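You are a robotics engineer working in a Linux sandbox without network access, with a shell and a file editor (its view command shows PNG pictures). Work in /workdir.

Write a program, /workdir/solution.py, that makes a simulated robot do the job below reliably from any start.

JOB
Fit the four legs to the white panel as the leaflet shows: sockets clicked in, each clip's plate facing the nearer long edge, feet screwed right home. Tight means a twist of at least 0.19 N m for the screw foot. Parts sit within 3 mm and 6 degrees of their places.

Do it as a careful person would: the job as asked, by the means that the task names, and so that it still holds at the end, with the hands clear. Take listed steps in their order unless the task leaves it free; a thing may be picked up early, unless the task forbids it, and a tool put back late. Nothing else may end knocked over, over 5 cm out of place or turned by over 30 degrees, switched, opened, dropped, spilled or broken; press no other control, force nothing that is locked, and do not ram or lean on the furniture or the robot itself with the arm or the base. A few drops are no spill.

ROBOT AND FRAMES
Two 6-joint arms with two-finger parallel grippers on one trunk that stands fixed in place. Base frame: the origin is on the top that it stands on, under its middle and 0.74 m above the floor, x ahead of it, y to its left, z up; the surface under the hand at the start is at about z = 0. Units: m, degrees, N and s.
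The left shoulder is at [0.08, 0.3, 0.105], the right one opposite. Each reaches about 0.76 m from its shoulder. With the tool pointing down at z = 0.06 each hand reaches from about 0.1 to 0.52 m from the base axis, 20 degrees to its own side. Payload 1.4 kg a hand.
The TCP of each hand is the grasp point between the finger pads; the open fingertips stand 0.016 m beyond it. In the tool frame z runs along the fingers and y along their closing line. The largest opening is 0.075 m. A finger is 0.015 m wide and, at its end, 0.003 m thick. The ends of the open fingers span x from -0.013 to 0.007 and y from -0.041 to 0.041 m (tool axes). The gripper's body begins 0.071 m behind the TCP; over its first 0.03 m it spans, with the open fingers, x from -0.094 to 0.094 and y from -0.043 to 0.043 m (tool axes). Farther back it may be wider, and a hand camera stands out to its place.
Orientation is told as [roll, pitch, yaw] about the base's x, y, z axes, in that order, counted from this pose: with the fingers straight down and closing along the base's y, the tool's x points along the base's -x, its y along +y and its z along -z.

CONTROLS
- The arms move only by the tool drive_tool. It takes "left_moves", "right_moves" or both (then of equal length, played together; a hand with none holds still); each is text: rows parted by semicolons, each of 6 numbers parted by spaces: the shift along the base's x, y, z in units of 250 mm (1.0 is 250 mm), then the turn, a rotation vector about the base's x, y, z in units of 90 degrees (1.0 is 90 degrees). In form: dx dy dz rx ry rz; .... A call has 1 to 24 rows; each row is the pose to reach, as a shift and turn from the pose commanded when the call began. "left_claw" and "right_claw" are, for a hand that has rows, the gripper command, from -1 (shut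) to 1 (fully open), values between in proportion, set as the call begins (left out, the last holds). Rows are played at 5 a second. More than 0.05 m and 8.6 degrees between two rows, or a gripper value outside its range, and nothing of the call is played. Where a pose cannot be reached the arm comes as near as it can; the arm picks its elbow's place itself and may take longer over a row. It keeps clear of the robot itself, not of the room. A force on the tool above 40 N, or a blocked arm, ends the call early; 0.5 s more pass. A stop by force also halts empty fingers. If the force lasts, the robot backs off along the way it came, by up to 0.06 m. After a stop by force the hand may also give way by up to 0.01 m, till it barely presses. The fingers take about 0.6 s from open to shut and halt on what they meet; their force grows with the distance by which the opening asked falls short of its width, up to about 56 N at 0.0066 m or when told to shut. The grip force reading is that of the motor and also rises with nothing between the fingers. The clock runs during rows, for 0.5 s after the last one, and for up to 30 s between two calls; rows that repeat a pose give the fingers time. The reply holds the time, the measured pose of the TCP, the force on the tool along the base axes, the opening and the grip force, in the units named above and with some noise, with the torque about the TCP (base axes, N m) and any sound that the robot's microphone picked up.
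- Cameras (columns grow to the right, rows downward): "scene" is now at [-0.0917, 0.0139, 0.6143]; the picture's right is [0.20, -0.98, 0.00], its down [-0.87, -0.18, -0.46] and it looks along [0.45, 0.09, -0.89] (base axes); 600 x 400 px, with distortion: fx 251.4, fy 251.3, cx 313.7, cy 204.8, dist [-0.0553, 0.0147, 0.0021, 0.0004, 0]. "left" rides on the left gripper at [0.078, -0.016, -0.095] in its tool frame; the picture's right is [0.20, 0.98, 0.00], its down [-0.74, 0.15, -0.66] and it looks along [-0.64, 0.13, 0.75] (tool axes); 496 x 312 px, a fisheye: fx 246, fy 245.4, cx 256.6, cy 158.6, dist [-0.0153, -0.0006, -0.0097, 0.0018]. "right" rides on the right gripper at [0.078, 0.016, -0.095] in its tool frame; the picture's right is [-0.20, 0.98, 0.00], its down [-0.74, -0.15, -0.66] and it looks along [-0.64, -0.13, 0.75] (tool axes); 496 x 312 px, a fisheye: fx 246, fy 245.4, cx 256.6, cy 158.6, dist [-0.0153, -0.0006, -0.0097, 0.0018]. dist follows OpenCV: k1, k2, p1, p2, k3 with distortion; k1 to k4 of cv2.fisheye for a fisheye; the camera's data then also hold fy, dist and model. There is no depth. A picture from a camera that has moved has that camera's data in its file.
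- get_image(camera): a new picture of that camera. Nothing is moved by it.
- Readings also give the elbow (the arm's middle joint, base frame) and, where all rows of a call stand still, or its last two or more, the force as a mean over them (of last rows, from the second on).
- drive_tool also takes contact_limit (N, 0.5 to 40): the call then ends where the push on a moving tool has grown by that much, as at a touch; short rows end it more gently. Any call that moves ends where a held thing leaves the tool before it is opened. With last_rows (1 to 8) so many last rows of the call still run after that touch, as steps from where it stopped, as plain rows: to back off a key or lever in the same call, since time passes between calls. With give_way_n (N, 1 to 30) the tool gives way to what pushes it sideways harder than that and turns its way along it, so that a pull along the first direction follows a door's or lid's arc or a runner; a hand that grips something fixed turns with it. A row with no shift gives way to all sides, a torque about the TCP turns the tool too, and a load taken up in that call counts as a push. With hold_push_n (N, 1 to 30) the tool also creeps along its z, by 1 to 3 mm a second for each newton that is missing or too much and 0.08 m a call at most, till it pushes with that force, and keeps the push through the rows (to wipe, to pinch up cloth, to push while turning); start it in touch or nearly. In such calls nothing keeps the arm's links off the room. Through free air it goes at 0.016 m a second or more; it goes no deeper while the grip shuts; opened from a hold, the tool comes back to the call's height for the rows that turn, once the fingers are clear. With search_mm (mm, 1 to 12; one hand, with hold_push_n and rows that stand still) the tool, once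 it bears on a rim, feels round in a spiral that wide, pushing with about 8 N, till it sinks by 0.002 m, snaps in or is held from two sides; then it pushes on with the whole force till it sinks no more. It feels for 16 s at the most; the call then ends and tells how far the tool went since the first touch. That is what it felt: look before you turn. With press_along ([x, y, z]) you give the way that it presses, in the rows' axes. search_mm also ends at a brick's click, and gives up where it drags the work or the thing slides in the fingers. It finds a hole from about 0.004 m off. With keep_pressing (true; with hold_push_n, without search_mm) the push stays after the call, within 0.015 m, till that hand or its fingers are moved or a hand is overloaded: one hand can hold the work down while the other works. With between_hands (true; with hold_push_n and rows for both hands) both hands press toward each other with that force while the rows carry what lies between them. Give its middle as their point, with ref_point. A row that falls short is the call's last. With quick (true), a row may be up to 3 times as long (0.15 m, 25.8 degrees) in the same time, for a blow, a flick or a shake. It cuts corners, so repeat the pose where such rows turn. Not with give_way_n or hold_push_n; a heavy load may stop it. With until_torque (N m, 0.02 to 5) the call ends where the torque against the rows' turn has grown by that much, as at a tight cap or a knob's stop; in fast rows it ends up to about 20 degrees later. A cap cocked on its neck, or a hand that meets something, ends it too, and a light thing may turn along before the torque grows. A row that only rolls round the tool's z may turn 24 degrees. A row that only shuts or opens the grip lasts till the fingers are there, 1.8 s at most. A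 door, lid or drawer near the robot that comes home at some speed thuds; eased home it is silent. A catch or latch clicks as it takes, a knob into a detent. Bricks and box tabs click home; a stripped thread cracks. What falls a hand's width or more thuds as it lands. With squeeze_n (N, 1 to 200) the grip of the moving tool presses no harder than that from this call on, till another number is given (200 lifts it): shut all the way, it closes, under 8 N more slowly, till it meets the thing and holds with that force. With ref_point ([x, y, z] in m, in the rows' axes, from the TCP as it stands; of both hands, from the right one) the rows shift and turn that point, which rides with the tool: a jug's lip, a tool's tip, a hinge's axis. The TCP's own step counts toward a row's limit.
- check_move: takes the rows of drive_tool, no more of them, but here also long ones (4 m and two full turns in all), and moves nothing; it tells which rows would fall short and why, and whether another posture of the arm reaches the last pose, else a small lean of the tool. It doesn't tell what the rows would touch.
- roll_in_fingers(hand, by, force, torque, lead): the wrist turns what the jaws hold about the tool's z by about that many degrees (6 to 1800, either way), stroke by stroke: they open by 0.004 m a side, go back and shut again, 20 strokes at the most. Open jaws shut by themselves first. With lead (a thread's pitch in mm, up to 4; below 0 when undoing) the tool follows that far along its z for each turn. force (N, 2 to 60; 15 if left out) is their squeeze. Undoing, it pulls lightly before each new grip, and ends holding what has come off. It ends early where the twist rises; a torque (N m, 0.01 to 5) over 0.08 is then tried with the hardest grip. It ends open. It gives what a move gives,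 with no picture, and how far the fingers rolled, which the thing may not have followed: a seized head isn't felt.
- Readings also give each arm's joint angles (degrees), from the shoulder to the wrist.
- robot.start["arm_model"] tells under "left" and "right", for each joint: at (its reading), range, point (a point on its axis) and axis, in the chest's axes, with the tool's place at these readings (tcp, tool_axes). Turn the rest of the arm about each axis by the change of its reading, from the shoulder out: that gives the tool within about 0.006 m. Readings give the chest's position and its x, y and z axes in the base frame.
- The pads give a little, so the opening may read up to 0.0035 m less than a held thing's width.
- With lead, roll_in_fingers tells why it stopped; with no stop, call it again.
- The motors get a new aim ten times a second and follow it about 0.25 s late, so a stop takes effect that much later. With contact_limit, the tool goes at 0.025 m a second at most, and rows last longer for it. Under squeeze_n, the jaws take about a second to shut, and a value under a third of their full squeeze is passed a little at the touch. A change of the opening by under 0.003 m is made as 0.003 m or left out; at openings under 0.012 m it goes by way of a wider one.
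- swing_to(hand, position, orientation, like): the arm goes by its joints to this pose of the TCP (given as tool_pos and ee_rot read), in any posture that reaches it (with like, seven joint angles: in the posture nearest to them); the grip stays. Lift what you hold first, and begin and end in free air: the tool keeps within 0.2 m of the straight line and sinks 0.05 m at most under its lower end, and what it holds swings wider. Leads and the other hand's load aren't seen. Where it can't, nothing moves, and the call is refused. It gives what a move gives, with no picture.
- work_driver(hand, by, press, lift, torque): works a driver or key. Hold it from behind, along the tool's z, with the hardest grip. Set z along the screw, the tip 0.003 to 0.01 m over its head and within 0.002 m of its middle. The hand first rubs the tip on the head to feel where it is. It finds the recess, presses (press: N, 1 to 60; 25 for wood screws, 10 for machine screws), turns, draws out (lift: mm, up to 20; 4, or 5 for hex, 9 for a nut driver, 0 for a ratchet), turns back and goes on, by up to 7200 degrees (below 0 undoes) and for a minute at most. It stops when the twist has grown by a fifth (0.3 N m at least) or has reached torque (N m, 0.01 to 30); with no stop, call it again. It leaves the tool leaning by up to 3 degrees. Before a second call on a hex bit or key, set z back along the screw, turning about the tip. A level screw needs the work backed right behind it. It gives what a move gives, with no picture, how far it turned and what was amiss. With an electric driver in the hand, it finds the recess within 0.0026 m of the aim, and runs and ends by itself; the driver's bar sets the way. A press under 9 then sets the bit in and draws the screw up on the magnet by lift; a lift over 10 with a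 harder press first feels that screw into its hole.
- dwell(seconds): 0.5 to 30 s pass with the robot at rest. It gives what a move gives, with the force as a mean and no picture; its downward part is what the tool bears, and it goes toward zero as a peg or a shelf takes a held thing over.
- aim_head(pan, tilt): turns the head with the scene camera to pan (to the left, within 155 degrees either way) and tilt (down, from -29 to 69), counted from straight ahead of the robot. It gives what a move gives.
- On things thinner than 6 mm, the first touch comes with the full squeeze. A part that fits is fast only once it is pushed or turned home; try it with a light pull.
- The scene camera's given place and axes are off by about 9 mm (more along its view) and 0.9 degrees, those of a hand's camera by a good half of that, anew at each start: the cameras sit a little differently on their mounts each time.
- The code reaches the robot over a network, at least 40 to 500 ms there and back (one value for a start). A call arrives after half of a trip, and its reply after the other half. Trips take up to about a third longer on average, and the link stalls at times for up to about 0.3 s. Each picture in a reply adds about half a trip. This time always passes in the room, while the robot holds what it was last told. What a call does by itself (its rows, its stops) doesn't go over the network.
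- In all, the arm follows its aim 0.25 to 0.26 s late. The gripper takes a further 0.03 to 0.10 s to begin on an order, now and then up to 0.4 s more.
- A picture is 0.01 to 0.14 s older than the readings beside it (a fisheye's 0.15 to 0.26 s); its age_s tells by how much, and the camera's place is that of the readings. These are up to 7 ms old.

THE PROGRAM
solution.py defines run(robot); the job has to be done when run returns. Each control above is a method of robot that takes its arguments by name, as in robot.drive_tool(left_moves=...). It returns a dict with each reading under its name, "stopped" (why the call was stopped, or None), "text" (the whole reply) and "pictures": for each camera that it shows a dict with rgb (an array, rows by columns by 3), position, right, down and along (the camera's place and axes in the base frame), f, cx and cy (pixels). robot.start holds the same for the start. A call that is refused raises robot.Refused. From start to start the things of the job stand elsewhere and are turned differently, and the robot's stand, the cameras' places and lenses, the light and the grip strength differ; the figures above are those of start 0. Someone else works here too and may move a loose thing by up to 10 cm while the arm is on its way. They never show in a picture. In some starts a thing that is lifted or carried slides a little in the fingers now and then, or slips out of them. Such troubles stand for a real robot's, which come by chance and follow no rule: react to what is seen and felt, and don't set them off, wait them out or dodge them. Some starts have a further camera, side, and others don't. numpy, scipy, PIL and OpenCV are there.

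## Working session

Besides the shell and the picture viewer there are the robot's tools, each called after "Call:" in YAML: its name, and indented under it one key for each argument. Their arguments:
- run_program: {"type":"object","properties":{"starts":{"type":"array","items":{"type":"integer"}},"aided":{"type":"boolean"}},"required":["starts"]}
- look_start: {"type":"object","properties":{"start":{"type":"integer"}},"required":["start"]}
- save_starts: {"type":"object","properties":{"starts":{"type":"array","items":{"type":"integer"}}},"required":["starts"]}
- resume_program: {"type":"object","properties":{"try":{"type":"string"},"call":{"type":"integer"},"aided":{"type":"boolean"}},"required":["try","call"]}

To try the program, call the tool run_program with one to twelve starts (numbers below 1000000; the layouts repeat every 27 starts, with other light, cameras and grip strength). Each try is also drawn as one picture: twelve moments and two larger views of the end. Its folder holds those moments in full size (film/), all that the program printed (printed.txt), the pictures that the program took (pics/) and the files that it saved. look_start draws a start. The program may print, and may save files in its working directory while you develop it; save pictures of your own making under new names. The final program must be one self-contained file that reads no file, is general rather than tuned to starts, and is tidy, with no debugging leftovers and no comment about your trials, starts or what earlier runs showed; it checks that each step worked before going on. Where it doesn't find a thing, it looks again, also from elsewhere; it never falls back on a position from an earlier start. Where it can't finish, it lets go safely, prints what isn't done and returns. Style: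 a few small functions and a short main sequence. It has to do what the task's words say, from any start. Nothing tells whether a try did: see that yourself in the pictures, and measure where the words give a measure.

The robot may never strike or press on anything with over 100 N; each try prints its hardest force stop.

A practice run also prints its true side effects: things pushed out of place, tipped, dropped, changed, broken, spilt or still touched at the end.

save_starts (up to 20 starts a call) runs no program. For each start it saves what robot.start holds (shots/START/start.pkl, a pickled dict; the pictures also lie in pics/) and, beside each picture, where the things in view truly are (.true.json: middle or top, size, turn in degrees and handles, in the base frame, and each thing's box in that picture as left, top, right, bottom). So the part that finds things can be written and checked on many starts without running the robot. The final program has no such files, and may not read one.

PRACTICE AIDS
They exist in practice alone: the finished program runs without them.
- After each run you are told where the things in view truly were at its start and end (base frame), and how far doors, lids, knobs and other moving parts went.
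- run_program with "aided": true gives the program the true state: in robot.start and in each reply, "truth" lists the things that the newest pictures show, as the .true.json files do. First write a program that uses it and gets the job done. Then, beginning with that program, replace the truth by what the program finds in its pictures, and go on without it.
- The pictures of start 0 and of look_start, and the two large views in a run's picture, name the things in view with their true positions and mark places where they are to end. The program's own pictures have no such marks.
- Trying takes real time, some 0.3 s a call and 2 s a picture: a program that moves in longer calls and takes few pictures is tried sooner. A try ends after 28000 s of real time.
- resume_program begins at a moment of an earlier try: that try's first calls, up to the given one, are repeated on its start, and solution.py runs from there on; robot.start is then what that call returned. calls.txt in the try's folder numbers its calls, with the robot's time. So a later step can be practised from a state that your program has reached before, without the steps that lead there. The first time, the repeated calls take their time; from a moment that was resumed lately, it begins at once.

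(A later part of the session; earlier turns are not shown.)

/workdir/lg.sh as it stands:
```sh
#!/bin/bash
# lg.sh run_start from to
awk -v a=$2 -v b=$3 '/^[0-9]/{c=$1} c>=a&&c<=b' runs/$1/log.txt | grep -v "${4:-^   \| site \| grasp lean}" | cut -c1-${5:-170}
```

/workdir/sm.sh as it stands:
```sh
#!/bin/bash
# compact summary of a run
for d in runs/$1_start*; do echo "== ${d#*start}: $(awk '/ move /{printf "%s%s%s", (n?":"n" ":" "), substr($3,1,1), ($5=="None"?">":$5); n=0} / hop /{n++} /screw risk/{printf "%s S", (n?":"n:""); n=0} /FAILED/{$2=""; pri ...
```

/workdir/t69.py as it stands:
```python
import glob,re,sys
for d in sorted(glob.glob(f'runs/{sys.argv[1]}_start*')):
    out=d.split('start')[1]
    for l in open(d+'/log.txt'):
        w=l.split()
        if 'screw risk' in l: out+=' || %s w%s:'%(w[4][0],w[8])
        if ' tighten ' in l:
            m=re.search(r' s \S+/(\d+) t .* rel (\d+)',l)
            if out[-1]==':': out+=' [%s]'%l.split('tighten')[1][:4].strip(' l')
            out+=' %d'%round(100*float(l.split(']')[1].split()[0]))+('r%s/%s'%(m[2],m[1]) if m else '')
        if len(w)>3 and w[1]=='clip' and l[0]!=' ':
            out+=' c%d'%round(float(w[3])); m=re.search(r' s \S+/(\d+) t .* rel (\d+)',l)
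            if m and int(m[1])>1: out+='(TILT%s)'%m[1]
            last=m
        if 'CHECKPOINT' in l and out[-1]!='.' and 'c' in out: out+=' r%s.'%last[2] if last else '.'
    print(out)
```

Call:
run_program:
  starts: [405,406,407,408,409,410,411,412,413,414,415,416]
  aided: true

```text
start 405: the program ran to its end; ended at 2689 s after 1959 calls; force stops 0; side effects: none; picture: runs/059_start405/film.png
truly, at the start (base frame, m): leg tube middle [0.125, 0.189, 0.048], turned -131.0 degrees; plinth clip middle [0.259, -0.095, 0.035], turned -90.0 degrees; leg tube middle [0.393, 0.677, 0.048], turned 156.0 degrees; plinth clip middle [0.262, -0.171, 0.035], turned -80.0 degrees; leg tube middle [0.189, 0.696, 0.048], turned 146.0 degrees; plinth clip middle [0.259, -0.245, 0.035], turned -90.0 degrees; leg tube middle [0.482, 0.544, 0.048], turned 68.0 degrees; plinth clip middle [0.287, -0.333, 0.038], turned 174.0 degrees; leg socket middle [0.293, 0.329, 0.02], turned -53.0 degrees; screw foot middle [0.409, -0.085, 0.02], turned 80.0 degrees; screw foot middle [0.209, -0.016, 0.019], turned 143.0 degrees; leg socket middle [0.357, 0.473, 0.034], turned 44.0 degrees; screw foot middle [0.435, -0.28, 0.019], turned 100.0 degrees; leg socket middle [0.265, 0.62, 0.034], turned -90.0 degrees; screw foot middle [0.369, -0.441, 0.019], turned -101.0 degrees; leaflet middle [0.641, 0.038, 0.133], turned -105.0 degrees
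truly, at the end (base frame, m): leg tube middle [0.265, 0.25, 0.07], turned -72.0 degrees; plinth clip middle [0.259, 0.25, 0.055], turned -90.0 degrees; leg tube middle [0.405, 0.05, 0.07], turned 107.0 degrees; plinth clip middle [0.259, 0.05, 0.055], turned -90.0 degrees; leg tube middle [0.265, 0.05, 0.07], turned 38.0 degrees; plinth clip middle [0.411, 0.25, 0.055], turned 90.0 degrees; leg tube middle [0.405, 0.25, 0.07], turned 27.0 degrees; plinth clip middle [0.412, 0.05, 0.055], turned 89.0 degrees; leg socket middle [0.405, 0.05, 0.026], turned -157.0 degrees; screw foot middle [0.405, 0.25, 0.114], turned 99.0 degrees; leg socket middle [0.405, 0.25, 0.026], turned 77.0 degrees; screw foot middle [0.265, 0.25, 0.114], turned -85.0 degrees; leg socket middle [0.265, 0.25, 0.026], turned 3.0 degrees; screw foot middle [0.405, 0.05, 0.114], turned 178.0 degrees; leg socket middle [0.265, 0.05, 0.026], turned 158.0 degrees; screw foot middle [0.265, 0.05, 0.114], turned -19.0 degrees
All four legs are fitted.

start 406: the program ran to its end; ended at 2038 s after 1675 calls; force stops 0; side effects: none; picture: runs/059_start406/film.png
truly, at the start (base frame, m): leg tube middle [0.365, 0.413, 0.048], turned 115.0 degrees; plinth clip middle [0.209, -0.045, 0.035], turned -90.0 degrees; leg tube middle [0.036, 0.451, 0.048], turned 155.0 degrees; plinth clip middle [0.209, -0.122, 0.035], turned -95.0 degrees; leg tube middle [0.41, 0.733, 0.048], turned -107.0 degrees; plinth clip middle [0.286, -0.103, 0.035], turned 51.0 degrees; leg tube middle [0.034, 0.535, 0.048], turned -38.0 degrees; plinth clip middle [0.228, -0.202, 0.039], turned -92.0 degrees; leg socket middle [0.215, 0.445, 0.034], turned -90.0 degrees; screw foot middle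 [0.178, 0.029, 0.019], turned 92.0 degrees; leg socket middle [0.215, 0.52, 0.034], turned -90.0 degrees; screw foot middle [0.505, -0.023, 0.019], turned -2.0 degrees; leg socket middle [0.136, 0.652, 0.02], turned -175.0 degrees; screw foot middle [0.408, -0.22, 0.019], turned 113.0 degrees; leg socket middle [0.217, 0.75, 0.02], turned 136.0 degrees; screw foot middle [0.099, -0.091, 0.019], turned -165.0 degrees
truly, at the end (base frame, m): leg tube middle [0.355, 0.3, 0.071], turned 151.0 degrees; plinth clip middle [0.209, 0.1, 0.055], turned -89.0 degrees; leg tube middle [0.215, 0.1, 0.071], turned 16.0 degrees; plinth clip middle [0.209, 0.3, 0.055], turned -92.0 degrees; leg tube middle [0.215, 0.3, 0.07], turned -94.0 degrees; plinth clip middle [0.361, 0.301, 0.055], turned 90.0 degrees; leg tube middle [0.355, 0.1, 0.07], turned -175.0 degrees; plinth clip middle [0.361, 0.1, 0.055], turned 89.0 degrees; leg socket middle [0.355, 0.3, 0.026], turned -148.0 degrees; screw foot middle [0.215, 0.3, 0.114], turned -158.0 degrees; leg socket middle [0.215, 0.1, 0.026], turned 150.0 degrees; screw foot middle [0.355, 0.3, 0.114], turned 66.0 degrees; leg socket middle [0.355, 0.1, 0.026], turned 61.0 degrees; screw foot middle [0.215, 0.1, 0.114], turned -146.0 degrees; leg socket middle [0.215, 0.3, 0.026], turned 97.0 degrees; screw foot middle [0.355, 0.1, 0.114], turned -103.0 degrees
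All four legs are fitted.

start 407: the program ran to its end; ended at 2427 s after 1790 calls; force stops 0; side effects: none; picture: runs/059_start407/film.png
truly, at the start (base frame, m): leg tube middle [0.428, 0.298, 0.048], turned 135.0 degrees; plinth clip middle [0.282, -0.154, 0.039], turned -47.0 degrees; leg tube middle [0.265, 0.266, 0.048], turned -169.0 degrees; plinth clip middle [0.259, -0.22, 0.035], turned -90.0 degrees; leg tube middle [0.339, 0.628, 0.048], turned 139.0 degrees; plinth clip middle [0.259, -0.295, 0.035], turned -90.0 degrees; leg tube middle [0.417, 0.519, 0.048], turned -153.0 degrees; plinth clip middle [0.243, -0.367, 0.038], turned 66.0 degrees; leg socket middle [0.194, 0.376, 0.02], turned -50.0 degrees; screw foot middle [0.099, 0.07, 0.019], turned 176.0 degrees; leg socket middle [0.157, 0.47, 0.02], turned 157.0 degrees; screw foot middle [0.183, -0.448, 0.019], turned -111.0 degrees; leg socket middle [0.265, 0.495, 0.034], turned -90.0 degrees; screw foot middle [0.375, -0.436, 0.019], turned -88.0 degrees; leg socket middle [0.264, 0.662, 0.02], turned 140.0 degrees; screw foot middle [0.418, -0.3, 0.019], turned -53.0 degrees
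truly, at the end (base frame, m): leg tube middle [0.405, 0.2, 0.07], turned 118.0 degrees; plinth clip middle [0.259, 0.0, 0.055], turned -92.0 degrees; leg tube middle [0.405, 0.0, 0.071], turned 150.0 degrees; plinth clip middle [0.411, 0.2, 0.055], turned 89.0 degrees; leg tube middle [0.265, 0.2, 0.07], turned 105.0 degrees; plinth clip middle [0.411, 0.0, 0.055], turned 89.0 degrees; leg tube middle [0.265, 0.0, 0.07], turned -163.0 degrees; plinth clip middle [0.258, 0.2, 0.055], turned -91.0 degrees; leg socket middle [0.265, 0.0, 0.026], turned 174.0 degrees; screw foot middle [0.405, 0.2, 0.114], turned -61.0 degrees; leg socket middle [0.405, 0.2, 0.026], turned 51.0 degrees; screw foot middle [0.265, 0.2, 0.114], turned 134.0 degrees; leg socket middle [0.265, 0.2, 0.026], turned 179.0 degrees; screw foot middle [0.265, 0.0, 0.114], turned 60.0 degrees; leg socket middle [0.405, 0.0, 0.026], turned -12.0 degrees; screw foot middle [0.405, 0.0, 0.114], turned -14.0 degrees
All four legs are fitted.

start 408: the program ran to its end; ended at 3716 s after 2612 calls; force stops 0; side effects: none; picture: runs/059_start408/film.png
truly, at the start (base frame, m): leg tube middle [0.452, 0.433, 0.048], turned -132.0 degrees; plinth clip middle [0.28, 0.001, 0.039], turned -123.0 degrees; leg tube middle [0.208, 0.772, 0.048], turned 98.0 degrees; plinth clip middle [0.259, -0.071, 0.035], turned -88.0 degrees; leg tube middle [0.453, 0.497, 0.048], turned -51.0 degrees; plinth clip middle [0.289, -0.151, 0.038], turned 168.0 degrees; leg tube middle [0.178, 0.469, 0.048], turned -167.0 degrees; plinth clip middle [0.26, -0.218, 0.035], turned -89.0 degrees; leg socket middle [0.265, 0.495, 0.034], turned -90.0 degrees; screw foot middle [0.074, 0.15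, 0.019], turned 122.0 degrees; leg socket middle [0.265, 0.57, 0.034], turned -90.0 degrees; screw foot middle [0.225, -0.293, 0.019], turned -60.0 degrees; leg socket middle [0.425, 0.642, 0.02], turned -80.0 degrees; screw foot middle [0.429, -0.12, 0.019], turned 121.0 degrees; leg socket middle [0.383, 0.812, 0.02], turned -79.0 degrees; screw foot middle [0.074, -0.116, 0.019], turned 43.0 degrees
truly, at the end (base frame, m): leg tube middle [0.332, 0.372, 0.034], turned 80.0 degrees; plinth clip middle [0.263, 0.352, 0.055], turned -82.0 degrees; leg tube middle [0.405, 0.35, 0.07], turned 37.0 degrees; plinth clip middle [0.258, 0.15, 0.055], turned -90.0 degrees; leg tube middle [0.405, 0.15, 0.07], turned -119.0 degrees; plinth clip middle [0.411, 0.15, 0.055], turned 88.0 degrees; leg tube middle [0.265, 0.15, 0.07], turned 150.0 degrees; plinth clip middle [0.411, 0.35, 0.055], turned 90.0 degrees; leg socket middle [0.265, 0.15, 0.026], turned -176.0 degrees; screw foot middle [0.405, 0.15, 0.114], turned 143.0 degrees; leg socket middle [0.265, 0.35, 0.026], turned -124.0 degrees; screw foot middle [0.264, 0.351, 0.06], turned 141.0 degrees; leg socket middle [0.405, 0.35, 0.026], turned -114.0 degrees; screw foot middle [0.405, 0.35, 0.114], turned 178.0 degrees; leg socket middle [0.405, 0.15, 0.026], turned -132.0 degrees; screw foot middle [0.265, 0.15, 0.114], turned 115.0 degrees
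Not finished: no foot can be got to its place.
Leg 4 lacks: foot, screwing home

start 409: the program ran to its end; ended at 2623 s after 2026 calls; force stops 1, the hardest at 40 N; side effects: none; picture: runs/059_start409/film.png
truly, at the start (base frame, m): leg tube middle [0.073, 0.478, 0.048], turned 74.0 degrees; plinth clip middle [0.277, -0.048, 0.035], turned 52.0 degrees; leg tube middle [0.366, 0.472, 0.048], turned 73.0 degrees; plinth clip middle [0.253, -0.133, 0.035], turned 2.0 degrees; leg tube middle [0.294, 0.764, 0.048], turned -115.0 degrees; plinth clip middle [0.209, -0.195, 0.035], turned -90.0 degrees; leg tube middle [0.461, 0.581, 0.048], turned -64.0 degrees; plinth clip middle [0.199, -0.262, 0.039], turned 43.0 degrees; leg socket middle [0.237, 0.375, 0.02], turned -146.0 degrees; screw foot middle [0.321, 0.029, 0.019], turned 96.0 degrees; leg socket middle [0.215, 0.52, 0.034], turned -90.0 degrees; screw foot middle [0.107, 0.119, 0.019], turned 33.0 degrees; leg socket middle [0.387, 0.579, 0.02], turned -103.0 degrees; screw foot middle [0.45, -0.223, 0.019], turned 87.0 degrees; leg socket middle [0.215, 0.67, 0.034], turned -90.0 degrees; screw foot middle [0.258, -0.345, 0.019], turned -32.0 degrees
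truly, at the end (base frame, m): leg tube middle [0.215, 0.1, 0.07], turned -41.0 degrees; plinth clip middle [0.361, 0.3, 0.055], turned 89.0 degrees; leg tube middle [0.355, 0.3, 0.07], turned 41.0 degrees; plinth clip middle [0.361, 0.1, 0.055], turned 88.0 degrees; leg tube middle [0.355, 0.1, 0.07], turned -162.0 degrees; plinth clip middle [0.209, 0.1, 0.055], turned -90.0 degrees; leg tube middle [0.215, 0.3, 0.071], turned 143.0 degrees; plinth clip middle [0.209, 0.3, 0.055], turned -89.0 degrees; leg socket middle [0.215, 0.3, 0.026], turned -173.0 degrees; screw foot middle [0.215, 0.3, 0.114], turned 153.0 degrees; leg socket middle [0.215, 0.1, 0.026], turned 162.0 degrees; screw foot middle [0.355, 0.3, 0.114], turned 140.0 degrees; leg socket middle [0.355, 0.1, 0.026], turned -155.0 degrees; screw foot middle [0.215, 0.1, 0.114], turned -179.0 degrees; leg socket middle [0.355, 0.3, 0.026], turned -176.0 degrees; screw foot middle [0.355, 0.1, 0.114], turned 101.0 degrees
All four legs are fitted.

start 410: the program ran to its end; ended at 2407 s after 1847 calls; force stops 0; side effects: none; picture: runs/059_start410/film.png
truly, at the start (base frame, m): leg tube middle [0.362, 0.613, 0.048], turned 151.0 degrees; plinth clip middle [0.254, -0.146, 0.035], turned -83.0 degrees; leg tube middle [-0.018, 0.365, 0.048], turned 134.0 degrees; plinth clip middle [0.208, -0.217, 0.035], turned -86.0 degrees; leg tube middle [0.401, 0.313, 0.048], turned -42.0 degrees; plinth clip middle [0.209, -0.295, 0.035], turned -90.0 degrees; leg tube middle [0.06, 0.537, 0.048], turned 78.0 degrees; plinth clip middle [0.209, -0.37, 0.035], turned -90.0 degrees; leg socket middle [0.231, 0.291, 0.022], turned -171.0 degrees; screw foot middle [0.147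, -0.005, 0.019], turned 135.0 degrees; leg socket middle [0.215, 0.42, 0.034], turned -90.0 degrees; screw foot middle [0.421, -0.09, 0.019], turned -72.0 degrees; leg socket middle [0.215, 0.495, 0.034], turned -90.0 degrees; screw foot middle [0.334, -0.439, 0.019], turned 38.0 degrees; leg socket middle [0.392, 0.537, 0.02], turned -44.0 degrees; screw foot middle [0.224, -0.494, 0.019], turned -84.0 degrees
truly, at the end (base frame, m): leg tube middle [0.356, 0.0, 0.07], turned 108.0 degrees; plinth clip middle [0.208, 0.0, 0.055], turned -90.0 degrees; leg tube middle [0.215, 0.2, 0.071], turned -32.0 degrees; plinth clip middle [0.361, 0.2, 0.055], turned 90.0 degrees; leg tube middle [0.355, 0.2, 0.07], turned -69.0 degrees; plinth clip middle [0.361, 0.0, 0.055], turned 89.0 degrees; leg tube middle [0.215, 0.0, 0.07], turned -35.0 degrees; plinth clip middle [0.208, 0.2, 0.055], turned -90.0 degrees; leg socket middle [0.355, 0.0, 0.026], turned -132.0 degrees; screw foot middle [0.215, 0.2, 0.114], turned -79.0 degrees; leg socket middle [0.215, 0.2, 0.026], turned -159.0 degrees; screw foot middle [0.215, 0.0, 0.114], turned -65.0 degrees; leg socket middle [0.355, 0.2, 0.026], turned -172.0 degrees; screw foot middle [0.355, 0.2, 0.114], turned 135.0 degrees; leg socket middle [0.215, 0.0, 0.026], turned -114.0 degrees; screw foot middle [0.356, 0.0, 0.114], turned 43.0 degrees
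All four legs are fitted.

start 411: the program ran to its end; ended at 3223 s after 2674 calls; force stops 0; side effects: none; picture: runs/059_start411/film.png
truly, at the start (base frame, m): leg tube middle [0.116, 0.205, 0.048], turned 169.0 degrees; plinth clip middle [0.244, -0.103, 0.038], turned 1.0 degrees; leg tube middle [0.164, 0.482, 0.048], turned -18.0 degrees; plinth clip middle [0.256, -0.17, 0.035], turned -85.0 degrees; leg tube middle [0.49, 0.657, 0.048], turned -20.0 degrees; plinth clip middle [0.259, -0.245, 0.035], turned -90.0 degrees; leg tube middle [0.208, 0.394, 0.048], turned -118.0 degrees; plinth clip middle [0.323, -0.265, 0.035], turned -7.0 degrees; leg socket middle [0.429, 0.379, 0.02], turned 88.0 degrees; screw foot middle [0.146, -0.21, 0.019], turned 166.0 degrees; leg socket middle [0.265, 0.47, 0.034], turned -90.0 degrees; screw foot middle [0.531, -0.249, 0.019], turned 33.0 degrees; leg socket middle [0.437, 0.512, 0.02], turned 26.0 degrees; screw foot middle [0.412, -0.145, 0.02], turned -142.0 degrees; leg socket middle [0.35, 0.682, 0.021], turned 169.0 degrees; screw foot middle [0.208, -0.026, 0.019], turned 163.0 degrees
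truly, at the end (base frame, m): leg tube middle [0.299, 0.018, 0.034], turned 174.0 degrees; plinth clip middle [0.26, 0.25, 0.055], turned -82.0 degrees; leg tube middle [0.265, 0.05, 0.07], turned -106.0 degrees; plinth clip middle [0.258, 0.05, 0.055], turned -91.0 degrees; leg tube middle [0.405, 0.05, 0.07], turned -53.0 degrees; plinth clip middle [0.411, 0.25, 0.055], turned 89.0 degrees; leg tube middle [0.405, 0.25, 0.07], turned -152.0 degrees; plinth clip middle [0.411, 0.05, 0.055], turned 88.0 degrees; leg socket middle [0.265, 0.05, 0.026], turned 20.0 degrees; screw foot middle [0.269, 0.25, 0.06], turned -59.0 degrees; leg socket middle [0.265, 0.25, 0.026], turned -121.0 degrees; screw foot middle [0.405, 0.05, 0.114], turned 108.0 degrees; leg socket middle [0.405, 0.25, 0.026], turned 31.0 degrees; screw foot middle [0.405, 0.25, 0.114], turned -77.0 degrees; leg socket middle [0.405, 0.05, 0.026], turned 7.0 degrees; screw foot middle [0.265, 0.05, 0.114], turned -126.0 degrees
Not finished: no foot can be got to its place.
Leg 4 lacks: foot, screwing home

start 412: the program ran to its end; ended at 1931 s after 1268 calls; force stops 0; side effects: none; picture: runs/059_start412/film.png
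truly, at the start (base frame, m): leg tube middle [0.49, 0.425, 0.048], turned 150.0 degrees; plinth clip middle [0.269, -0.014, 0.038], turned 85.0 degrees; leg tube middle [0.18, 0.437, 0.048], turned -167.0 degrees; plinth clip middle [0.259, -0.07, 0.035], turned -90.0 degrees; leg tube middle [0.112, 0.444, 0.048], turned 41.0 degrees; plinth clip middle [0.249, -0.186, 0.035], turned -88.0 degrees; leg tube middle [0.51, 0.512, 0.048], turned -174.0 degrees; plinth clip middle [0.336, -0.228, 0.035], turned 7.0 degrees; leg socket middle [0.265, 0.495, 0.034], turned -90.0 degrees; screw foot middle [0.412, -0.124, 0.02], turned 54.0 degrees; leg socket middle [0.206, 0.593, 0.022], turned -14.0 degrees; screw foot middle [0.448, 0.068, 0.019], turned -31.0 degrees; leg socket middle [0.172, 0.688, 0.02], turned 102.0 degrees; screw foot middle [0.44, -0.284, 0.019], turned 31.0 degrees; leg socket middle [0.233, 0.815, 0.02], turned -116.0 degrees; screw foot middle [0.115, 0.068, 0.019], turned 149.0 degrees
truly, at the end (base frame, m): leg tube middle [0.406, 0.35, 0.071], turned 137.0 degrees; plinth clip middle [0.269, -0.014, 0.038], turned 85.0 degrees; leg tube middle [0.265, 0.15, 0.071], turned 90.0 degrees; plinth clip middle [0.259, -0.07, 0.035], turned -90.0 degrees; leg tube middle [0.152, 0.384, 0.016], turned -21.0 degrees; plinth clip middle [0.249, -0.186, 0.035], turned -88.0 degrees; leg tube middle [0.406, 0.151, 0.071], turned 133.0 degrees; plinth clip middle [0.336, -0.228, 0.035], turned 7.0 degrees; leg socket middle [0.265, 0.15, 0.026], turned -173.0 degrees; screw foot middle [0.412, -0.124, 0.02], turned 54.0 degrees; leg socket middle [0.405, 0.15, 0.027], turned 144.0 degrees; screw foot middle [0.448, 0.068, 0.019], turned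 -31.0 degrees; leg socket middle [0.265, 0.35, 0.027], turned 48.0 degrees; screw foot middle [0.44, -0.284, 0.019], turned 31.0 degrees; leg socket middle [0.405, 0.35, 0.026], turned 180.0 degrees; screw foot middle [0.115, 0.068, 0.019], turned 149.0 degrees
Not finished: no tube can be got to its place.
Leg 1 lacks: clip, foot, screwing home
Leg 2 lacks: clip, foot, screwing home
Leg 3 lacks: clip, foot, screwing home
Leg 4 lacks: tube, clip, foot, screwing home

start 413: the program ran to its end; ended at 2189 s after 1864 calls; force stops 0; side effects: none; picture: runs/059_start413/film.png
truly, at the start (base frame, m): leg tube middle [0.361, 0.748, 0.048], turned 137.0 degrees; plinth clip middle [0.259, -0.095, 0.035], turned -90.0 degrees; leg tube middle [0.531, 0.551, 0.048], turned 33.0 degrees; plinth clip middle [0.259, -0.17, 0.035], turned -90.0 degrees; leg tube middle [0.539, 0.398, 0.048], turned -154.0 degrees; plinth clip middle [0.259, -0.245, 0.035], turned -90.0 degrees; leg tube middle [0.523, 0.631, 0.048], turned -78.0 degrees; plinth clip middle [0.252, -0.321, 0.04], turned 90.0 degrees; leg socket middle [0.206, 0.381, 0.022], turned 178.0 degrees; screw foot middle [0.292, -0.022, 0.019], turned -95.0 degrees; leg socket middle [0.164, 0.533, 0.02], turned -28.0 degrees; screw foot middle [0.117, 0.036, 0.019], turned 131.0 degrees; leg socket middle [0.191, 0.618, 0.02], turned 0.0 degrees; leg socket middle [0.261, 0.689, 0.02], turned -15.0 degrees; screw foot middle [0.174, -0.183, 0.019], turned 13.0 degrees; leaflet middle [0.638, 0.135, 0.133], turned -100.0 degrees
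truly, at the end (base frame, m): leg tube middle [0.405, 0.05, 0.07], turned 86.0 degrees; plinth clip middle [0.259, 0.25, 0.055], turned -92.0 degrees; leg tube middle [0.405, 0.25, 0.07], turned 23.0 degrees; plinth clip middle [0.259, 0.05, 0.055], turned -90.0 degrees; leg tube middle [0.265, 0.05, 0.07], turned 150.0 degrees; plinth clip middle [0.412, 0.25, 0.055], turned 88.0 degrees; leg tube middle [0.265, 0.25, 0.07], turned -97.0 degrees; plinth clip middle [0.412, 0.05, 0.055], turned 88.0 degrees; leg socket middle [0.405, 0.05, 0.026], turned -135.0 degrees; screw foot middle [0.265, 0.25, 0.114], turned -55.0 degrees; leg socket middle [0.265, 0.25, 0.026], turned -109.0 degrees; screw foot middle [0.265, 0.05, 0.114], turned 164.0 degrees; leg socket middle [0.405, 0.25, 0.026], turned 176.0 degrees; screw foot middle [0.405, 0.25, 0.114], turned -10.0 degrees; leg socket middle [0.265, 0.05, 0.026], turned -128.0 degrees; screw foot middle [0.405, 0.05, 0.114], turned 92.0 degrees
All four legs are fitted.

start 414: the program ran to its end; ended at 2260 s after 1875 calls; force stops 0; side effects: none; picture: runs/059_start414/film.png
truly, at the start (base frame, m): leg tube middle [0.298, 0.333, 0.048], turned -41.0 degrees; plinth clip middle [0.271, -0.088, 0.04], turned -49.0 degrees; leg tube middle [0.474, 0.537, 0.048], turned -174.0 degrees; plinth clip middle [0.259, -0.17, 0.035], turned -90.0 degrees; leg tube middle [0.152, 0.211, 0.048], turned 30.0 degrees; plinth clip middle [0.261, -0.243, 0.035], turned -97.0 degrees; leg tube middle [0.422, 0.453, 0.048], turned -27.0 degrees; plinth clip middle [0.259, -0.32, 0.035], turned -90.0 degrees; leg socket middle [0.265, 0.395, 0.034], turned -90.0 degrees; screw foot middle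 [0.412, -0.156, 0.02], turned 100.0 degrees; leg socket middle [0.18, 0.438, 0.02], turned 64.0 degrees; screw foot middle [0.436, -0.273, 0.019], turned -121.0 degrees; leg socket middle [0.17, 0.572, 0.02], turned -15.0 degrees; screw foot middle [0.161, -0.185, 0.019], turned 54.0 degrees; leg socket middle [0.244, 0.677, 0.023], turned -173.0 degrees; screw foot middle [0.432, -0.08, 0.019], turned 102.0 degrees
truly, at the end (base frame, m): leg tube middle [0.405, 0.25, 0.07], turned -51.0 degrees; plinth clip middle [0.259, 0.05, 0.055], turned -90.0 degrees; leg tube middle [0.265, 0.25, 0.07], turned -156.0 degrees; plinth clip middle [0.411, 0.05, 0.055], turned 88.0 degrees; leg tube middle [0.405, 0.05, 0.07], turned -2.0 degrees; plinth clip middle [0.411, 0.25, 0.055], turned 88.0 degrees; leg tube middle [0.265, 0.05, 0.07], turned -118.0 degrees; plinth clip middle [0.259, 0.25, 0.055], turned -92.0 degrees; leg socket middle [0.405, 0.25, 0.026], turned 175.0 degrees; screw foot middle [0.405, 0.05, 0.114], turned 110.0 degrees; leg socket middle [0.265, 0.05, 0.026], turned -69.0 degrees; screw foot middle [0.265, 0.05, 0.114], turned -80.0 degrees; leg socket middle [0.265, 0.25, 0.026], turned -95.0 degrees; screw foot middle [0.265, 0.25, 0.114], turned -129.0 degrees; leg socket middle [0.405, 0.05, 0.026], turned 24.0 degrees; screw foot middle [0.405, 0.25, 0.114], turned 161.0 degrees
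All four legs are fitted.

start 415: the program ran to its end; ended at 2387 s after 1791 calls; force stops 0; side effects: none; picture: runs/059_start415/film.png
truly, at the start (base frame, m): leg tube middle [0.384, 0.358, 0.048], turned 160.0 degrees; plinth clip middle [0.285, -0.163, 0.035], turned 64.0 degrees; leg tube middle [0.126, 0.39, 0.048], turned 153.0 degrees; plinth clip middle [0.293, -0.255, 0.035], turned 154.0 degrees; leg tube middle [0.516, 0.524, 0.048], turned -106.0 degrees; plinth clip middle [0.209, -0.295, 0.035], turned -90.0 degrees; leg tube middle [0.415, 0.557, 0.048], turned -153.0 degrees; plinth clip middle [0.287, -0.339, 0.035], turned -175.0 degrees; leg socket middle [0.215, 0.345, 0.034], turned -90.0 degrees; screw foot middle [0.382, -0.25, 0.019], turned 111.0 degrees; leg socket middle [0.107, 0.464, 0.02], turned -30.0 degrees; screw foot middle [0.198, -0.437, 0.019], turned 69.0 degrees; leg socket middle [0.134, 0.543, 0.02], turned 91.0 degrees; screw foot middle [0.098, -0.105, 0.019], turned -33.0 degrees; leg socket middle [0.221, 0.644, 0.02], turned 98.0 degrees; screw foot middle [0.503, -0.375, 0.019], turned 119.0 degrees
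truly, at the end (base frame, m): leg tube middle [0.355, 0.2, 0.07], turned 124.0 degrees; plinth clip middle [0.362, 0.0, 0.055], turned 90.0 degrees; leg tube middle [0.215, 0.2, 0.07], turned 86.0 degrees; plinth clip middle [0.361, 0.2, 0.055], turned 88.0 degrees; leg tube middle [0.355, 0.0, 0.07], turned -142.0 degrees; plinth clip middle [0.209, 0.2, 0.055], turned -90.0 degrees; leg tube middle [0.215, 0.0, 0.07], turned 174.0 degrees; plinth clip middle [0.209, 0.0, 0.055], turned -91.0 degrees; leg socket middle [0.215, 0.0, 0.026], turned 150.0 degrees; screw foot middle [0.355, 0.0, 0.114], turned 176.0 degrees; leg socket middle [0.355, 0.0, 0.026], turned 160.0 degrees; screw foot middle [0.215, 0.2, 0.114], turned -50.0 degrees; leg socket middle [0.355, 0.2, 0.026], turned -14.0 degrees; screw foot middle [0.355, 0.2, 0.114], turned 60.0 degrees; leg socket middle [0.215, 0.2, 0.026], turned 16.0 degrees; screw foot middle [0.215, 0.0, 0.114], turned -95.0 degrees
All four legs are fitted.

start 416: the program ran to its end; ended at 2039 s after 1756 calls; force stops 0; side effects: none; picture: runs/059_start416/film.png
truly, at the start (base frame, m): leg tube middle [0.244, 0.319, 0.048], turned -96.0 degrees; plinth clip middle [0.251, -0.137, 0.035], turned -91.0 degrees; leg tube middle [0.081, 0.505, 0.048], turned -158.0 degrees; plinth clip middle [0.33, -0.174, 0.035], turned -22.0 degrees; leg tube middle [0.434, 0.317, 0.048], turned -92.0 degrees; plinth clip middle [0.259, -0.245, 0.035], turned -90.0 degrees; leg tube middle [0.491, 0.502, 0.048], turned -140.0 degrees; plinth clip middle [0.259, -0.32, 0.035], turned -90.0 degrees; leg socket middle [0.206, 0.389, 0.022], turned -14.0 degrees; screw foot middle [0.158, 0.01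, 0.019], turned 128.0 degrees; leg socket middle [0.17, 0.499, 0.02], turned 8.0 degrees; screw foot middle [0.097, -0.164, 0.019], turned 22.0 degrees; leg socket middle [0.265, 0.545, 0.034], turned -90.0 degrees; screw foot middle [0.476, -0.163, 0.019], turned 123.0 degrees; leg socket middle [0.249, 0.71, 0.02], turned -162.0 degrees; screw foot middle [0.238, -0.433, 0.019], turned 102.0 degrees
truly, at the end (base frame, m): leg tube middle [0.265, 0.25, 0.07], turned -137.0 degrees; plinth clip middle [0.259, 0.05, 0.055], turned -90.0 degrees; leg tube middle [0.405, 0.25, 0.07], turned 140.0 degrees; plinth clip middle [0.412, 0.25, 0.055], turned 89.0 degrees; leg tube middle [0.265, 0.05, 0.07], turned -98.0 degrees; plinth clip middle [0.259, 0.25, 0.055], turned -92.0 degrees; leg tube middle [0.405, 0.05, 0.071], turned -163.0 degrees; plinth clip middle [0.412, 0.05, 0.055], turned 91.0 degrees; leg socket middle [0.405, 0.05, 0.026], turned -164.0 degrees; screw foot middle [0.265, 0.05, 0.114], turned -167.0 degrees; leg socket middle [0.265, 0.25, 0.026], turned -78.0 degrees; screw foot middle [0.405, 0.25, 0.114], turned 142.0 degrees; leg socket middle [0.265, 0.05, 0.026], turned 159.0 degrees; screw foot middle [0.405, 0.05, 0.114], turned -178.0 degrees; leg socket middle [0.405, 0.25, 0.026], turned 107.0 degrees; screw foot middle [0.265, 0.25, 0.114], turned -74.0 degrees
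All four legs are fitted.
```

```bash
cd /workdir; ./sm.sh 059 | cut -c1-330; python t69.py 059 | cut -c1-250
```

```text
== 405:  s3:1 s2:1 s1:1 s0 [325  the fingers met something at a socket] s0 [434  the fingers met something at a socket] s0:1 t2:1 t1:1 t0:1 t3:1 c3:1 c2:2 c> c1:1 c> c0:2 f2:1 S f1:1 S f0:1 S f3:1 S
== 406:  s2:1 s1:1 s0:1 s3:1 t1:1 t0:1 t2:1 t3:4 c1:1 c2:1 c> c0:1 c> c3:1 f0:1 S f2:1 S f1:1 S f3:1 S
== 407:  s3:1 s1:1 s2:1 s0:1 t1:1 t2:1 t3:1 t0:1 c2:1 c0:1 c> c1:1 c> c3:2 f2:1 S f0:1 S f1:1 S f> f3:1 S
== 408:  s3:1 s2:1 s1:1 s0:5 t2:1 t1:1 t0:1 t3:1 c3 !803:13 c2:3 c> c1:5 c> c0:1 f1:1 S f2:1 S f0:1 S f> f3 [1872  a foot has not stayed in its place] [1964  no foot can be got to its place] [2048  no foot can be got to its place] [2144  no foot can be got to its place] [2237  no foot can be got to its place] [2333  no foot can 
== 409:  s2:1 s1:1 s0:2 s3 !341:1 t1:1 t0:1 t2:1 t3:1 c1:1 c0:1 c2:6 c> c3:1 f2:1 S f1:1 S f0:1 S f> f3:1 S [1759  a foot does not come tight] S
== 410:  s1:1 s3:1 s2:1 s0:1 t1:1 t2:1 t0:1 t3:1 c2:2 c> c1:5 c> c3:1 c> c0:1 f2 [972  the fingers missed a foot] f2:1 S f0:1 S f1:1 S f3:1 S
== 411:  s3:1 s2:1 s1:1 s0 !455:8 t2:1 t1:1 t0:1 t3:2 c2:2 c> c1:1 c0 [917  no clip can be got to its place]:1 c> c3 [1094  a clip sticks on the way to its place]:1 c3:1 f2:1 S f0:1 S f1:1 S f> f3 [1920  a foot has not stayed in its place] [2014  no foot can be got to its place] [2107  no foot can be got to its place] [2203  no 
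== 412:  s2:1 s3:1 s1:1 s0:1 t1:1 t0:1 t2:1 t3 !527 [528  the left arm was stopped on its way] [620  no tube can be got to its place] [704  no tube can be got to its place] [800  no tube can be got to its place] [893  no tube can be got to its place] [989  no tube can be got to its place] [1082  no tube can be got to its place] 
== 413:  s3:1 s2:1 s1:1 s> s0:1 t2:1 t1:1 t0:1 t3:1 c3:3 c2:2 c> c1:2 c> c0:1 f2:1 S f0:1 S f3:1 S f> f1:1 S
== 414:  s3:1 s2:1 s1:1 s0:4 t2:1 t1:1 t3:1 t0:1 c2:1 c> c1:1 c> c3:1 c> c0:1 f2:1 S f1:1 S f0:1 S f> f3:1 S
== 415:  s3:1 s1:1 s2:1 s0:1 t1:1 t2:1 t0:1 t3:1 c2:1 c0:1 c> c1:1 c> c3:1 f2:1 S f0:1 S f1:1 S f> f3:1 S
== 416:  s2:1 s3:1 s1:1 s> s0:1 t2:1 t1:1 t0:1 t3:1 c2:1 c1:1 c> c3:2 c> c0:2 f2:1 S f0:1 S f1:1 S f> f3:1 S
405 || l w0: [325] 21r303/1 26r304/1 29r303/1 c-8 c-5 c-4 c0 r303. || l w0: [94] 22r72/1 31r71/1 25r72/1 c-5 c0 r72. || l w0: [95] 25r72/1 32r72/2 c1 r71. || l w30: [9] 25r347/1 31r347/1 c-5 c-4 c-1 r347.
406 || l w0: [95] 21r72/2 27r71/1 30r73/1 c-4 c0 r72. || l w0: [220] 23r198/1 32r198/1 c0 r198. || l w0: [298] 25r275/1 30r275/1 c-7 c-8 c0 r275. || l w60: [317] 23r297/1 24r297/1 c-7 c-2 r296.
407 || r w0: [246] 27r224/2 31r225/2 c-25 c-10 c-1 r223. || r w0: [219] 22r196/1 30r196/1 30r196/1 c-5 c-6 c-6 c-2 r196. || l w0: [204] 21r180/1 24r180/1 32r181/1 c-8 c-1 r181. || l w0: [51] 28r28/1 31r28/1 c-1 r29.
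408 || l w0: [163] 23r141/1 24r141/1 27r141/1 c-5 c-7 c0 r141. || l w0: [347] 28r325/2 30r326/1 c-1 r325. || l w0: [284] 23r262/1 28r262/1 31r261/1 c-4 c-1 r262.
409 || l w0: [244] 25r223/1 32r223/1 c0 r222. || l w0: [121] 23r99/1 28r99/1 30r99/1 c-6 c-4 c-1 r99. || l w0: [286] 26r263/2 31r264/2 c-6 c-5 c-2 r263. || l w60: [33] 25r10/1 21r10/1 22r10/1 22r10/1 20r10/1 20r9/1 r263. || l w60: [10] 22r9/2 22r10/1
410 || l w0: [353] 26r330/1 28r329/1 c0 r330. || l w0: [317] 27r295/2 28r295/2 c-8 c-6 c-1 r295. || l w0: [227] 23r203/1 33r204/1 30r204/1 c-5 c-4 c-1 r204. || l w0: [334] 24r312/1 35r313/1 c0 r313.
411 || l w0: [0] 24r340/1 26r340/1 c-1 r340. || l w0: [184] 28r161/1 27r162/1 c-3 c-2 r161. || l w0: [97] 24r75/1 31r74/1 c-3 c-1 r75.
412
413 || l w0: [36] 23r14/1 29r14/1 28r14/1 c-7 c-3 c-3 c-3 c-3 c0 r14. || l w0: [27] 27r6/1 28r5/1 c-2 r6. || l w0: [63] 19r42/2 29r41/2 30r42/2 c-13 c-11 c-2 r42. || l w0: [350] 29r327/1 25r327/1 c-2 r327.
414 || l w0: [59] 21r38/1 26r38/1 28r38/1 c-5 c-3 c-1 r38. || l w0: [236] 17r212/1 24r212/1 26r212/1 c-9 c-6 c-2 r212. || l w0: [135] 22r111/1 26r111/1 30r111/1 c-7 c-2 r112. || l w0: [49] 26r28/1 37r27/1 c-15 c-15 c-2 r27.
415 || r w0: [113] 24r91/2 37r92/2 c-11 c-6 c-6 c-6 c-3 c0 r91. || r w0: [341] 25r318/1 27r318/1 c-1 r318. || l w0: [318] 22r295/1 33r295/1 27r295/1 c-5 c-4 c-2 r296. || l w0: [246] 28r224/1 31r223/1 c-4 c-4 c-3 c0 r224.
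416 || l w0: [312] 25r290/1 28r291/1 c-3 c-3 c-3 c0 r291. || l w0: [8] 30r345/1 28r345/1 c1 r345. || l w0: [24] 26r2/1 35r1/1 c-1 r2. || l w0: [85] 23r63/1 34r63/1 34r63/1 c-6 c-1 r63.
```

```bash
cd /workdir; ./lg.sh 059_start408 640 860 'push|way|  fits| site | look |grasp lean' 170 | head -70
```

```text
647   fitted 0.5759 [2.  1.2 1.1] [ 0.5 -1.   0. ] [0.275 0.35  0.072] tilt 1 | ok off [10  0  1] tilt 0 yaw -135
648 CHECKPOINT
648 move clip leg 3 risk 1.11 left [ 0.2908 -0.0039  0.0386] direct
649   grasp lean 20 risk 1.11 [-50.  22.  94.  53.   0. -19.]
652   look 0.9651 [0.285 0.    0.038] tilt 8 yaw 145.8 | ok off [ 5 -1 -1] tilt 9 yaw 147
652   grasp lean 20 risk 1.172 [-50.  23.  93.  54.   1. -19.]
655   look 0.9582 [0.285 0.    0.038] tilt 8 yaw 145.9 | ok off [ 5 -1 -1] tilt 9 yaw 147
655   grasp lean 20 risk 1.166 [-50.  23.  93.  54.   1. -19.]
658   look 0.9448 [0.285 0.    0.038] tilt 8 yaw 145.8 | ok off [ 6 -1 -1] tilt 9 yaw 147
658   grasp lean 20 risk 1.204 [-50.  23.  93.  54.   1. -19.]
663   shut [0.1 0.6 0.1] [-0.1  0.8 -0.7] 40.3
668   fits 0.5937 0.6051
668   load [0.  0.5 0.2] [-0.2  1.2 -1.2] 40.3 [0.286 0.001 0.084] tilt 9 yaw 147.0 | ok off [ 5 -1 -1] tilt 9 yaw 148
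668   carry risk 1.029 [ 14. -20. 110.  72.   4.   6.]
671   fits 0.6402 0.6564
671   load [-0.3  0.3  0.4] [-1.4 -2.9 -2.6] 40 [0.271 0.348 0.164] tilt 3 yaw -170.8 | ok off [10  0  0] tilt 2 yaw -170
671   under [0.274 0.348 0.071] tilt 1 | ok off [ 9 -2  0] tilt 0 yaw -135
671   mouth 0.5701 [ 0.7 -0.5  0.5]
683    hop [ 0.6 -0.6] False [3.2 1.3 0. ] [1.8 0.2 2.7]
692    hop [ 0.9 -0.6] False [ 2.3 -0.   0.5] [-1.2  0.5 11.9]
701    hop [ 0.3 -0.3] False [3.4 1.4 0.2] [-1.1  0.7 10.3]
710    hop [ 0.6 -0.9] False [2.2 1.  0.1] [-1.   0.6 10.9]
717   fits 0.6545 0.6897
717   load [ 0.7 -0.3 -0.7] [ 0.3  0.8 -0. ] 40 [0.267 0.348 0.163] tilt 1 yaw -173.8 | ok off [ 9 -1  1] tilt 1 yaw -173
717   under [0.274 0.349 0.071] tilt 1 | ok off [ 9 -1  0] tilt 0 yaw -137
717   mouth 0.5753 [ 0.1 -0.2  0.6]
728    hop [-0.3  0. ] False [1.9 0.7 0.4] [-1.8 -1.3  8. ]
736    hop [-0.3  0. ] False [2.8 0.8 0.3] [ 0.1 -1.5  9.7]
745    hop [0.  0.3] False [2.2 1.4 0.3] [-0.5  0.   9.8]
753    hop [-0.6 -0.6] False [1.3 0.3 0.8] [-0.2 -0.2  8. ]
760   fits 0.6724 0.7145
760   load [-0.1 -0.1  0. ] [ 0.2 -0.2 -0.2] 40 [0.267 0.348 0.162] tilt 0 yaw -173.7 | ok off [ 9 -1  1] tilt 0 yaw -173
760   under [0.274 0.349 0.071] tilt 1 | ok off [ 9 -1  0] tilt 0 yaw -141
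760   mouth 0.6089 [ 0.1 -0.1  0.6]
771    hop [-0.3  0.6] False [0.6 0.8 0.7] [0.2 0.9 7.9]
778    hop [-0.3 -0.9] False [1.9 1.1 0.3] [-1.2  0.1  9.4]
785    hop [-0.9 -0.3] False [ 1.4  1.1 -1. ] [-1.2  1.   7.8]
791    hop [ 0.3 -1.2] False [ 1.4 -0.7 -1. ] [0.7 0.2 7.2]
798   fits 0.6651 0.6899
798   load [ 0.   0.  -0.1] [-0.2  0.1  0. ] 40 [0.268 0.347 0.162] tilt 0 yaw -173.7 | ok off [ 9 -1  1] tilt 1 yaw -173
798   under [0.276 0.345 0.071] tilt 1 | ok off [ 18   2 -34] tilt 11 yaw -144
798   mouth 0.1192 [ 1.  -3.2  0.1]
803 !! silent
816    hop [-0.9  0.6] True [ -1.1   1.  -10.3] [0.9 0.7 0.4]
827   seated [0.6 0.5 2.9] [-2.5  0.  12.4]
837 CHECKPOINT
837 move clip leg 2 risk 1.952 left [ 0.2718 -0.0731  0.0356] direct
838   grasp lean 20 risk 1.952 [-61.  29.  84.  56. -14. -54.]
841   look 0.9735 [ 0.264 -0.072  0.033] tilt 1 yaw -178.3 | ok off [ 5  0 -2] tilt 0 yaw -178
841   grasp lean 20 risk 2.001 [-61.  29.  84.  56. -15. -54.]
844   look 0.961 [ 0.264 -0.071  0.033] tilt 1 yaw -178.3 | ok off [ 5  0 -2] tilt 0 yaw -178
844   grasp lean 20 risk 2.081 [-61.  29.  84.  56. -14. -54.]
847   look 0.9569 [ 0.264 -0.071  0.033] tilt 1 yaw -178.4 | ok off [ 5  0 -2] tilt 0 yaw -178
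847   grasp lean 20 risk 2.137 [-61.  29.  85.  56. -14. -54.]
858   shut [-0.  -1.7  1.4] [-0.1 -1.7  1.4] 39.7
```

```bash
cd /workdir; ./lg.sh 059_start411 1040 1110 'push|way|  fits| site | look |grasp lean' 170 | head -30; echo ...;  ./lg.sh 059_start411 1110 1290 'push|way|  fits| site | look |grasp lean|^   ' 170 | head -30; echo; ./lg.sh 059_start412 490 540 'push|  fits| site ' 220 | head -30
```

```text
1041   down [-0.1  0.2 -0.2] [2.  1.3 8.8]
1047 move clip leg 3 risk 1.058 left [ 0.2696 -0.1649  0.0348] direct
1049   grasp lean 20 risk 1.058 [-68.  46.  55.  55.  -1.  -6.]
1052   look 0.9681 [ 0.267 -0.159  0.034] tilt 1 yaw 120.0 | ok off [ 7  6 -1] tilt 0 yaw 118
1052   grasp lean 20 risk 1.1 [-68.  45.  58.  53.  -1.  -6.]
1055   look 0.9349 [ 0.267 -0.158  0.035] tilt 1 yaw 119.7 | ok off [7 7 0] tilt 0 yaw 118
1055   grasp lean 20 risk 1.115 [-68.  45.  58.  53.  -1.  -6.]
1058   look 0.9123 [ 0.267 -0.158  0.035] tilt 1 yaw 119.7 | ok off [7 7 0] tilt 0 yaw 118
1058   grasp lean 20 risk 1.084 [-68.  45.  58.  53.  -1.  -6.]
1067   shut [-0.3 -0.6 -0.3] [-0.3 -0.6 -0.4] 40.3
1072   fits 0.6668 0.6582
1072   load [-0.6  0.6  1.1] [-0.4 -0.4 -0.1] 40.3 [ 0.267 -0.16   0.081] tilt 1 yaw 119.9 | ok off [ 8  5 -1] tilt 0 yaw 118
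1072   carry risk 0.9891 [-15. -22. 110.  71.  -6. -22.]
1075   fits 0.642 0.6922
1075   load [ 0.5 -0.  -0.5] [ 0.1  0.8 -0. ] 40.1 [0.252 0.256 0.164] tilt 1 yaw -171.9 | ok off [-6  7  0] tilt 2 yaw -174
1075   under [0.258 0.258 0.071] tilt 0 | ok off [-6  8  0] tilt 0 yaw -173
1075   mouth 0.6208 [-0.4  0.5  0. ]
1088    hop [-0.3  0.6] True [-0.3  1.8 -8.2] [ 0.5 -0.2  3.2]
1089   binds [-0.  -0.6 63.4] [-1.2  0.2  5. ]
1091   binds [ 0.2 -0.2 63.2] [0.2 1.4 5.7]
1093   binds [ 1.  -0.3 62.8] [-0.5 -0.6  5.1]
1094   seated [ 0.  0. 63.] [-0.8  0.3 -0.5]
1094 FAILED a clip sticks on the way to its place
1099   carry risk 0.05236 [-68.  46.  46.  63.  -0.  -6.]
1102   fits 0.6652 0.6663
1102   load [-0.5 -0.   0.4] [ 0.2 -0.6  0. ] 40.1 [ 0.267 -0.154  0.082] tilt 1 yaw 120.2 | ok off [ 9  6 -1] tilt 1 yaw 118
...
1111   down [ 0.   0.7 -1. ] [ 1.2 -1.9  3.6]
1196 site foot 0.8918 {'foot': 0.89, 'socket': 0.41} [ 0.542 -0.234  0.02 ] tilt 1 | ok off [11 15  1] tilt 0 yaw 33
1196 site foot 0.8733 {'foot': 0.87, 'socket': 0.47} [ 0.155 -0.206  0.023] tilt 2 | ok off [9 4 4] tilt 0 yaw 166
1196 site clip 0.7967 {'clip': 0.8, 'foot': 0.37, 'socket': 0.32} [ 0.267 -0.156  0.036] tilt 1 yaw 119.8 | ok off [7 6 1] tilt 0 yaw 118
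1196 site foot 0.7236 {'foot': 0.72, 'socket': 0.4, 'tube': 0.36} [ 0.42  -0.136  0.02 ] tilt 6 | ok off [8 9 0] tilt 7 yaw -142
1196 site foot 0.7133 {'foot': 0.71, 'socket': 0.33} [ 0.212 -0.021  0.025] tilt 1 | ok off [4 5 6] tilt 0 yaw 163
1196 survey
   foot [ 0.542 -0.234  0.02 ] tilt 1 | ok off [11 15  1] tilt 0 yaw 33
   foot [ 0.155 -0.206  0.023] tilt 2 | ok off [9 4 4] tilt 0 yaw 166
   clip [ 0.267 -0.156  0.036] tilt 1 yaw 119.8 | ok off [7 6 1] tilt 0 yaw 118
   foot [ 0.42  -0.136  0.02 ] tilt 6 | ok off [8 9 0] tilt 7 yaw -142
   foot [ 0.212 -0.021  0.025] tilt 1 | ok off [4 5 6] tilt 0 yaw 163
1197 CHECKPOINT
1197 move clip leg 3 risk 1.02 left [ 0.2706 -0.1613  0.0361] direct
1199   grasp lean 20 risk 1.02 [-68.  44.  59.  52.  -1.  -6.]
1202   look 0.9702 [ 0.268 -0.156  0.034] tilt 1 yaw 120.2 | ok off [ 8  6 -1] tilt 0 yaw 118
1202   grasp lean 20 risk 1.058 [-68.  44.  59.  52.  -1.  -6.]
1205   look 0.9563 [ 0.268 -0.156  0.035] tilt 1 yaw 119.9 | ok off [8 6 0] tilt 0 yaw 118
1205   grasp lean 20 risk 1.063 [-68.  44.  59.  52.  -1.  -6.]
1208   look 0.9328 [ 0.267 -0.156  0.034] tilt 1 yaw 119.8 | ok off [ 8  6 -1] tilt 0 yaw 118
1208   grasp lean 20 risk 1.075 [-68.  44.  59.  52.  -1.  -6.]
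1219   shut [-1.   0.3 -2.8] [-1.1  0.4 -3.6] 40.3
1224   fits 0.6319 0.6449
1224   load [-0.2  0.6  0.5] [-0.4  0.3 -0. ] 40.3 [ 0.266 -0.155  0.077] tilt 0 yaw 120.0 | ok off [ 7  5 -1] tilt 1 yaw 118
1224   carry risk 1.086 [-16. -23. 111.  70.  -7. -22.]
1227   fits 0.5675 0.6116
1227   load [ 0.7 -0.1 -0.7] [ 0.3  1.3 -0.2] 40.3 [0.25  0.252 0.162] tilt 2 yaw -171.9 | ok off [-6  8  0] tilt 1 yaw -174
1227   under [0.259 0.257 0.07 ] tilt 1 | ok off [-146    6    0] tilt 0 yaw 171
1227   mouth 0.01218 [ 0.5 -1.2 -0. ]
1239    hop [0. 0.] True [ -1.1  -0.9 -11.4] [ 0.7  0.1 -0.3]

491    hop [ 0.6 -0.3] True [-0.1  0.1 -9.3] [ 0.5  1.  -0.6]
496   seated [-0.3  0.2  1.7] [-0.3  0.3  9. ]
505   fitted 0.5998 [ 0.3 -0.2  0.9] [ 0.  -0.1 -0. ] [0.253 0.15  0.071] tilt 0 | ok off [-12   0   0] tilt 0 yaw 90
506 CHECKPOINT
506 move tube leg 3 risk 0.5693 left [0.1016 0.4461 0.048 ] direct
507   grasp lean 15 risk 0.5693 [ 73. -33. 134.  62.  -8. -25.]
510   look 0.8437 [0.101 0.447 0.05 ] tilt 1 | ok off [-11   3   2] tilt 0 yaw 41
510   grasp lean 15 risk 0.6082 [ 73. -33. 134.  62.  -8. -25.]
513   look 0.8342 [0.101 0.447 0.05 ] tilt 1 | ok off [-11   3   2] tilt 0 yaw 41
513   grasp lean 15 risk 0.6196 [ 73. -33. 134.  62.  -8. -25.]
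516   look 0.8199 [0.101 0.447 0.05 ] tilt 1 | ok off [-12   3   2] tilt 0 yaw 41
516   grasp lean 15 risk 0.6715 [ 73. -33. 134.  62.  -8. -25.]
521   shut [-0.1 -0.3 -0.6] [-0.1 -0.3 -0.7] 31
526   fits 0.6576 0.6629
526   load [ 0.  -0.8 -1.3] [ 0.6 -0.5 -0.2] 31 [0.1   0.445 0.096] tilt 1 | ok off [-10   2   4] tilt 0 yaw 41
526   carry risk 0.2091 [ 14. -17. 108.  73.  -1.  -1.]
527 !! drive_tool stopped in row 7 (left hand): the held thing left the tool; the commanded pose is now the measured one
528 FAILED the left arm was stopped on its way
```

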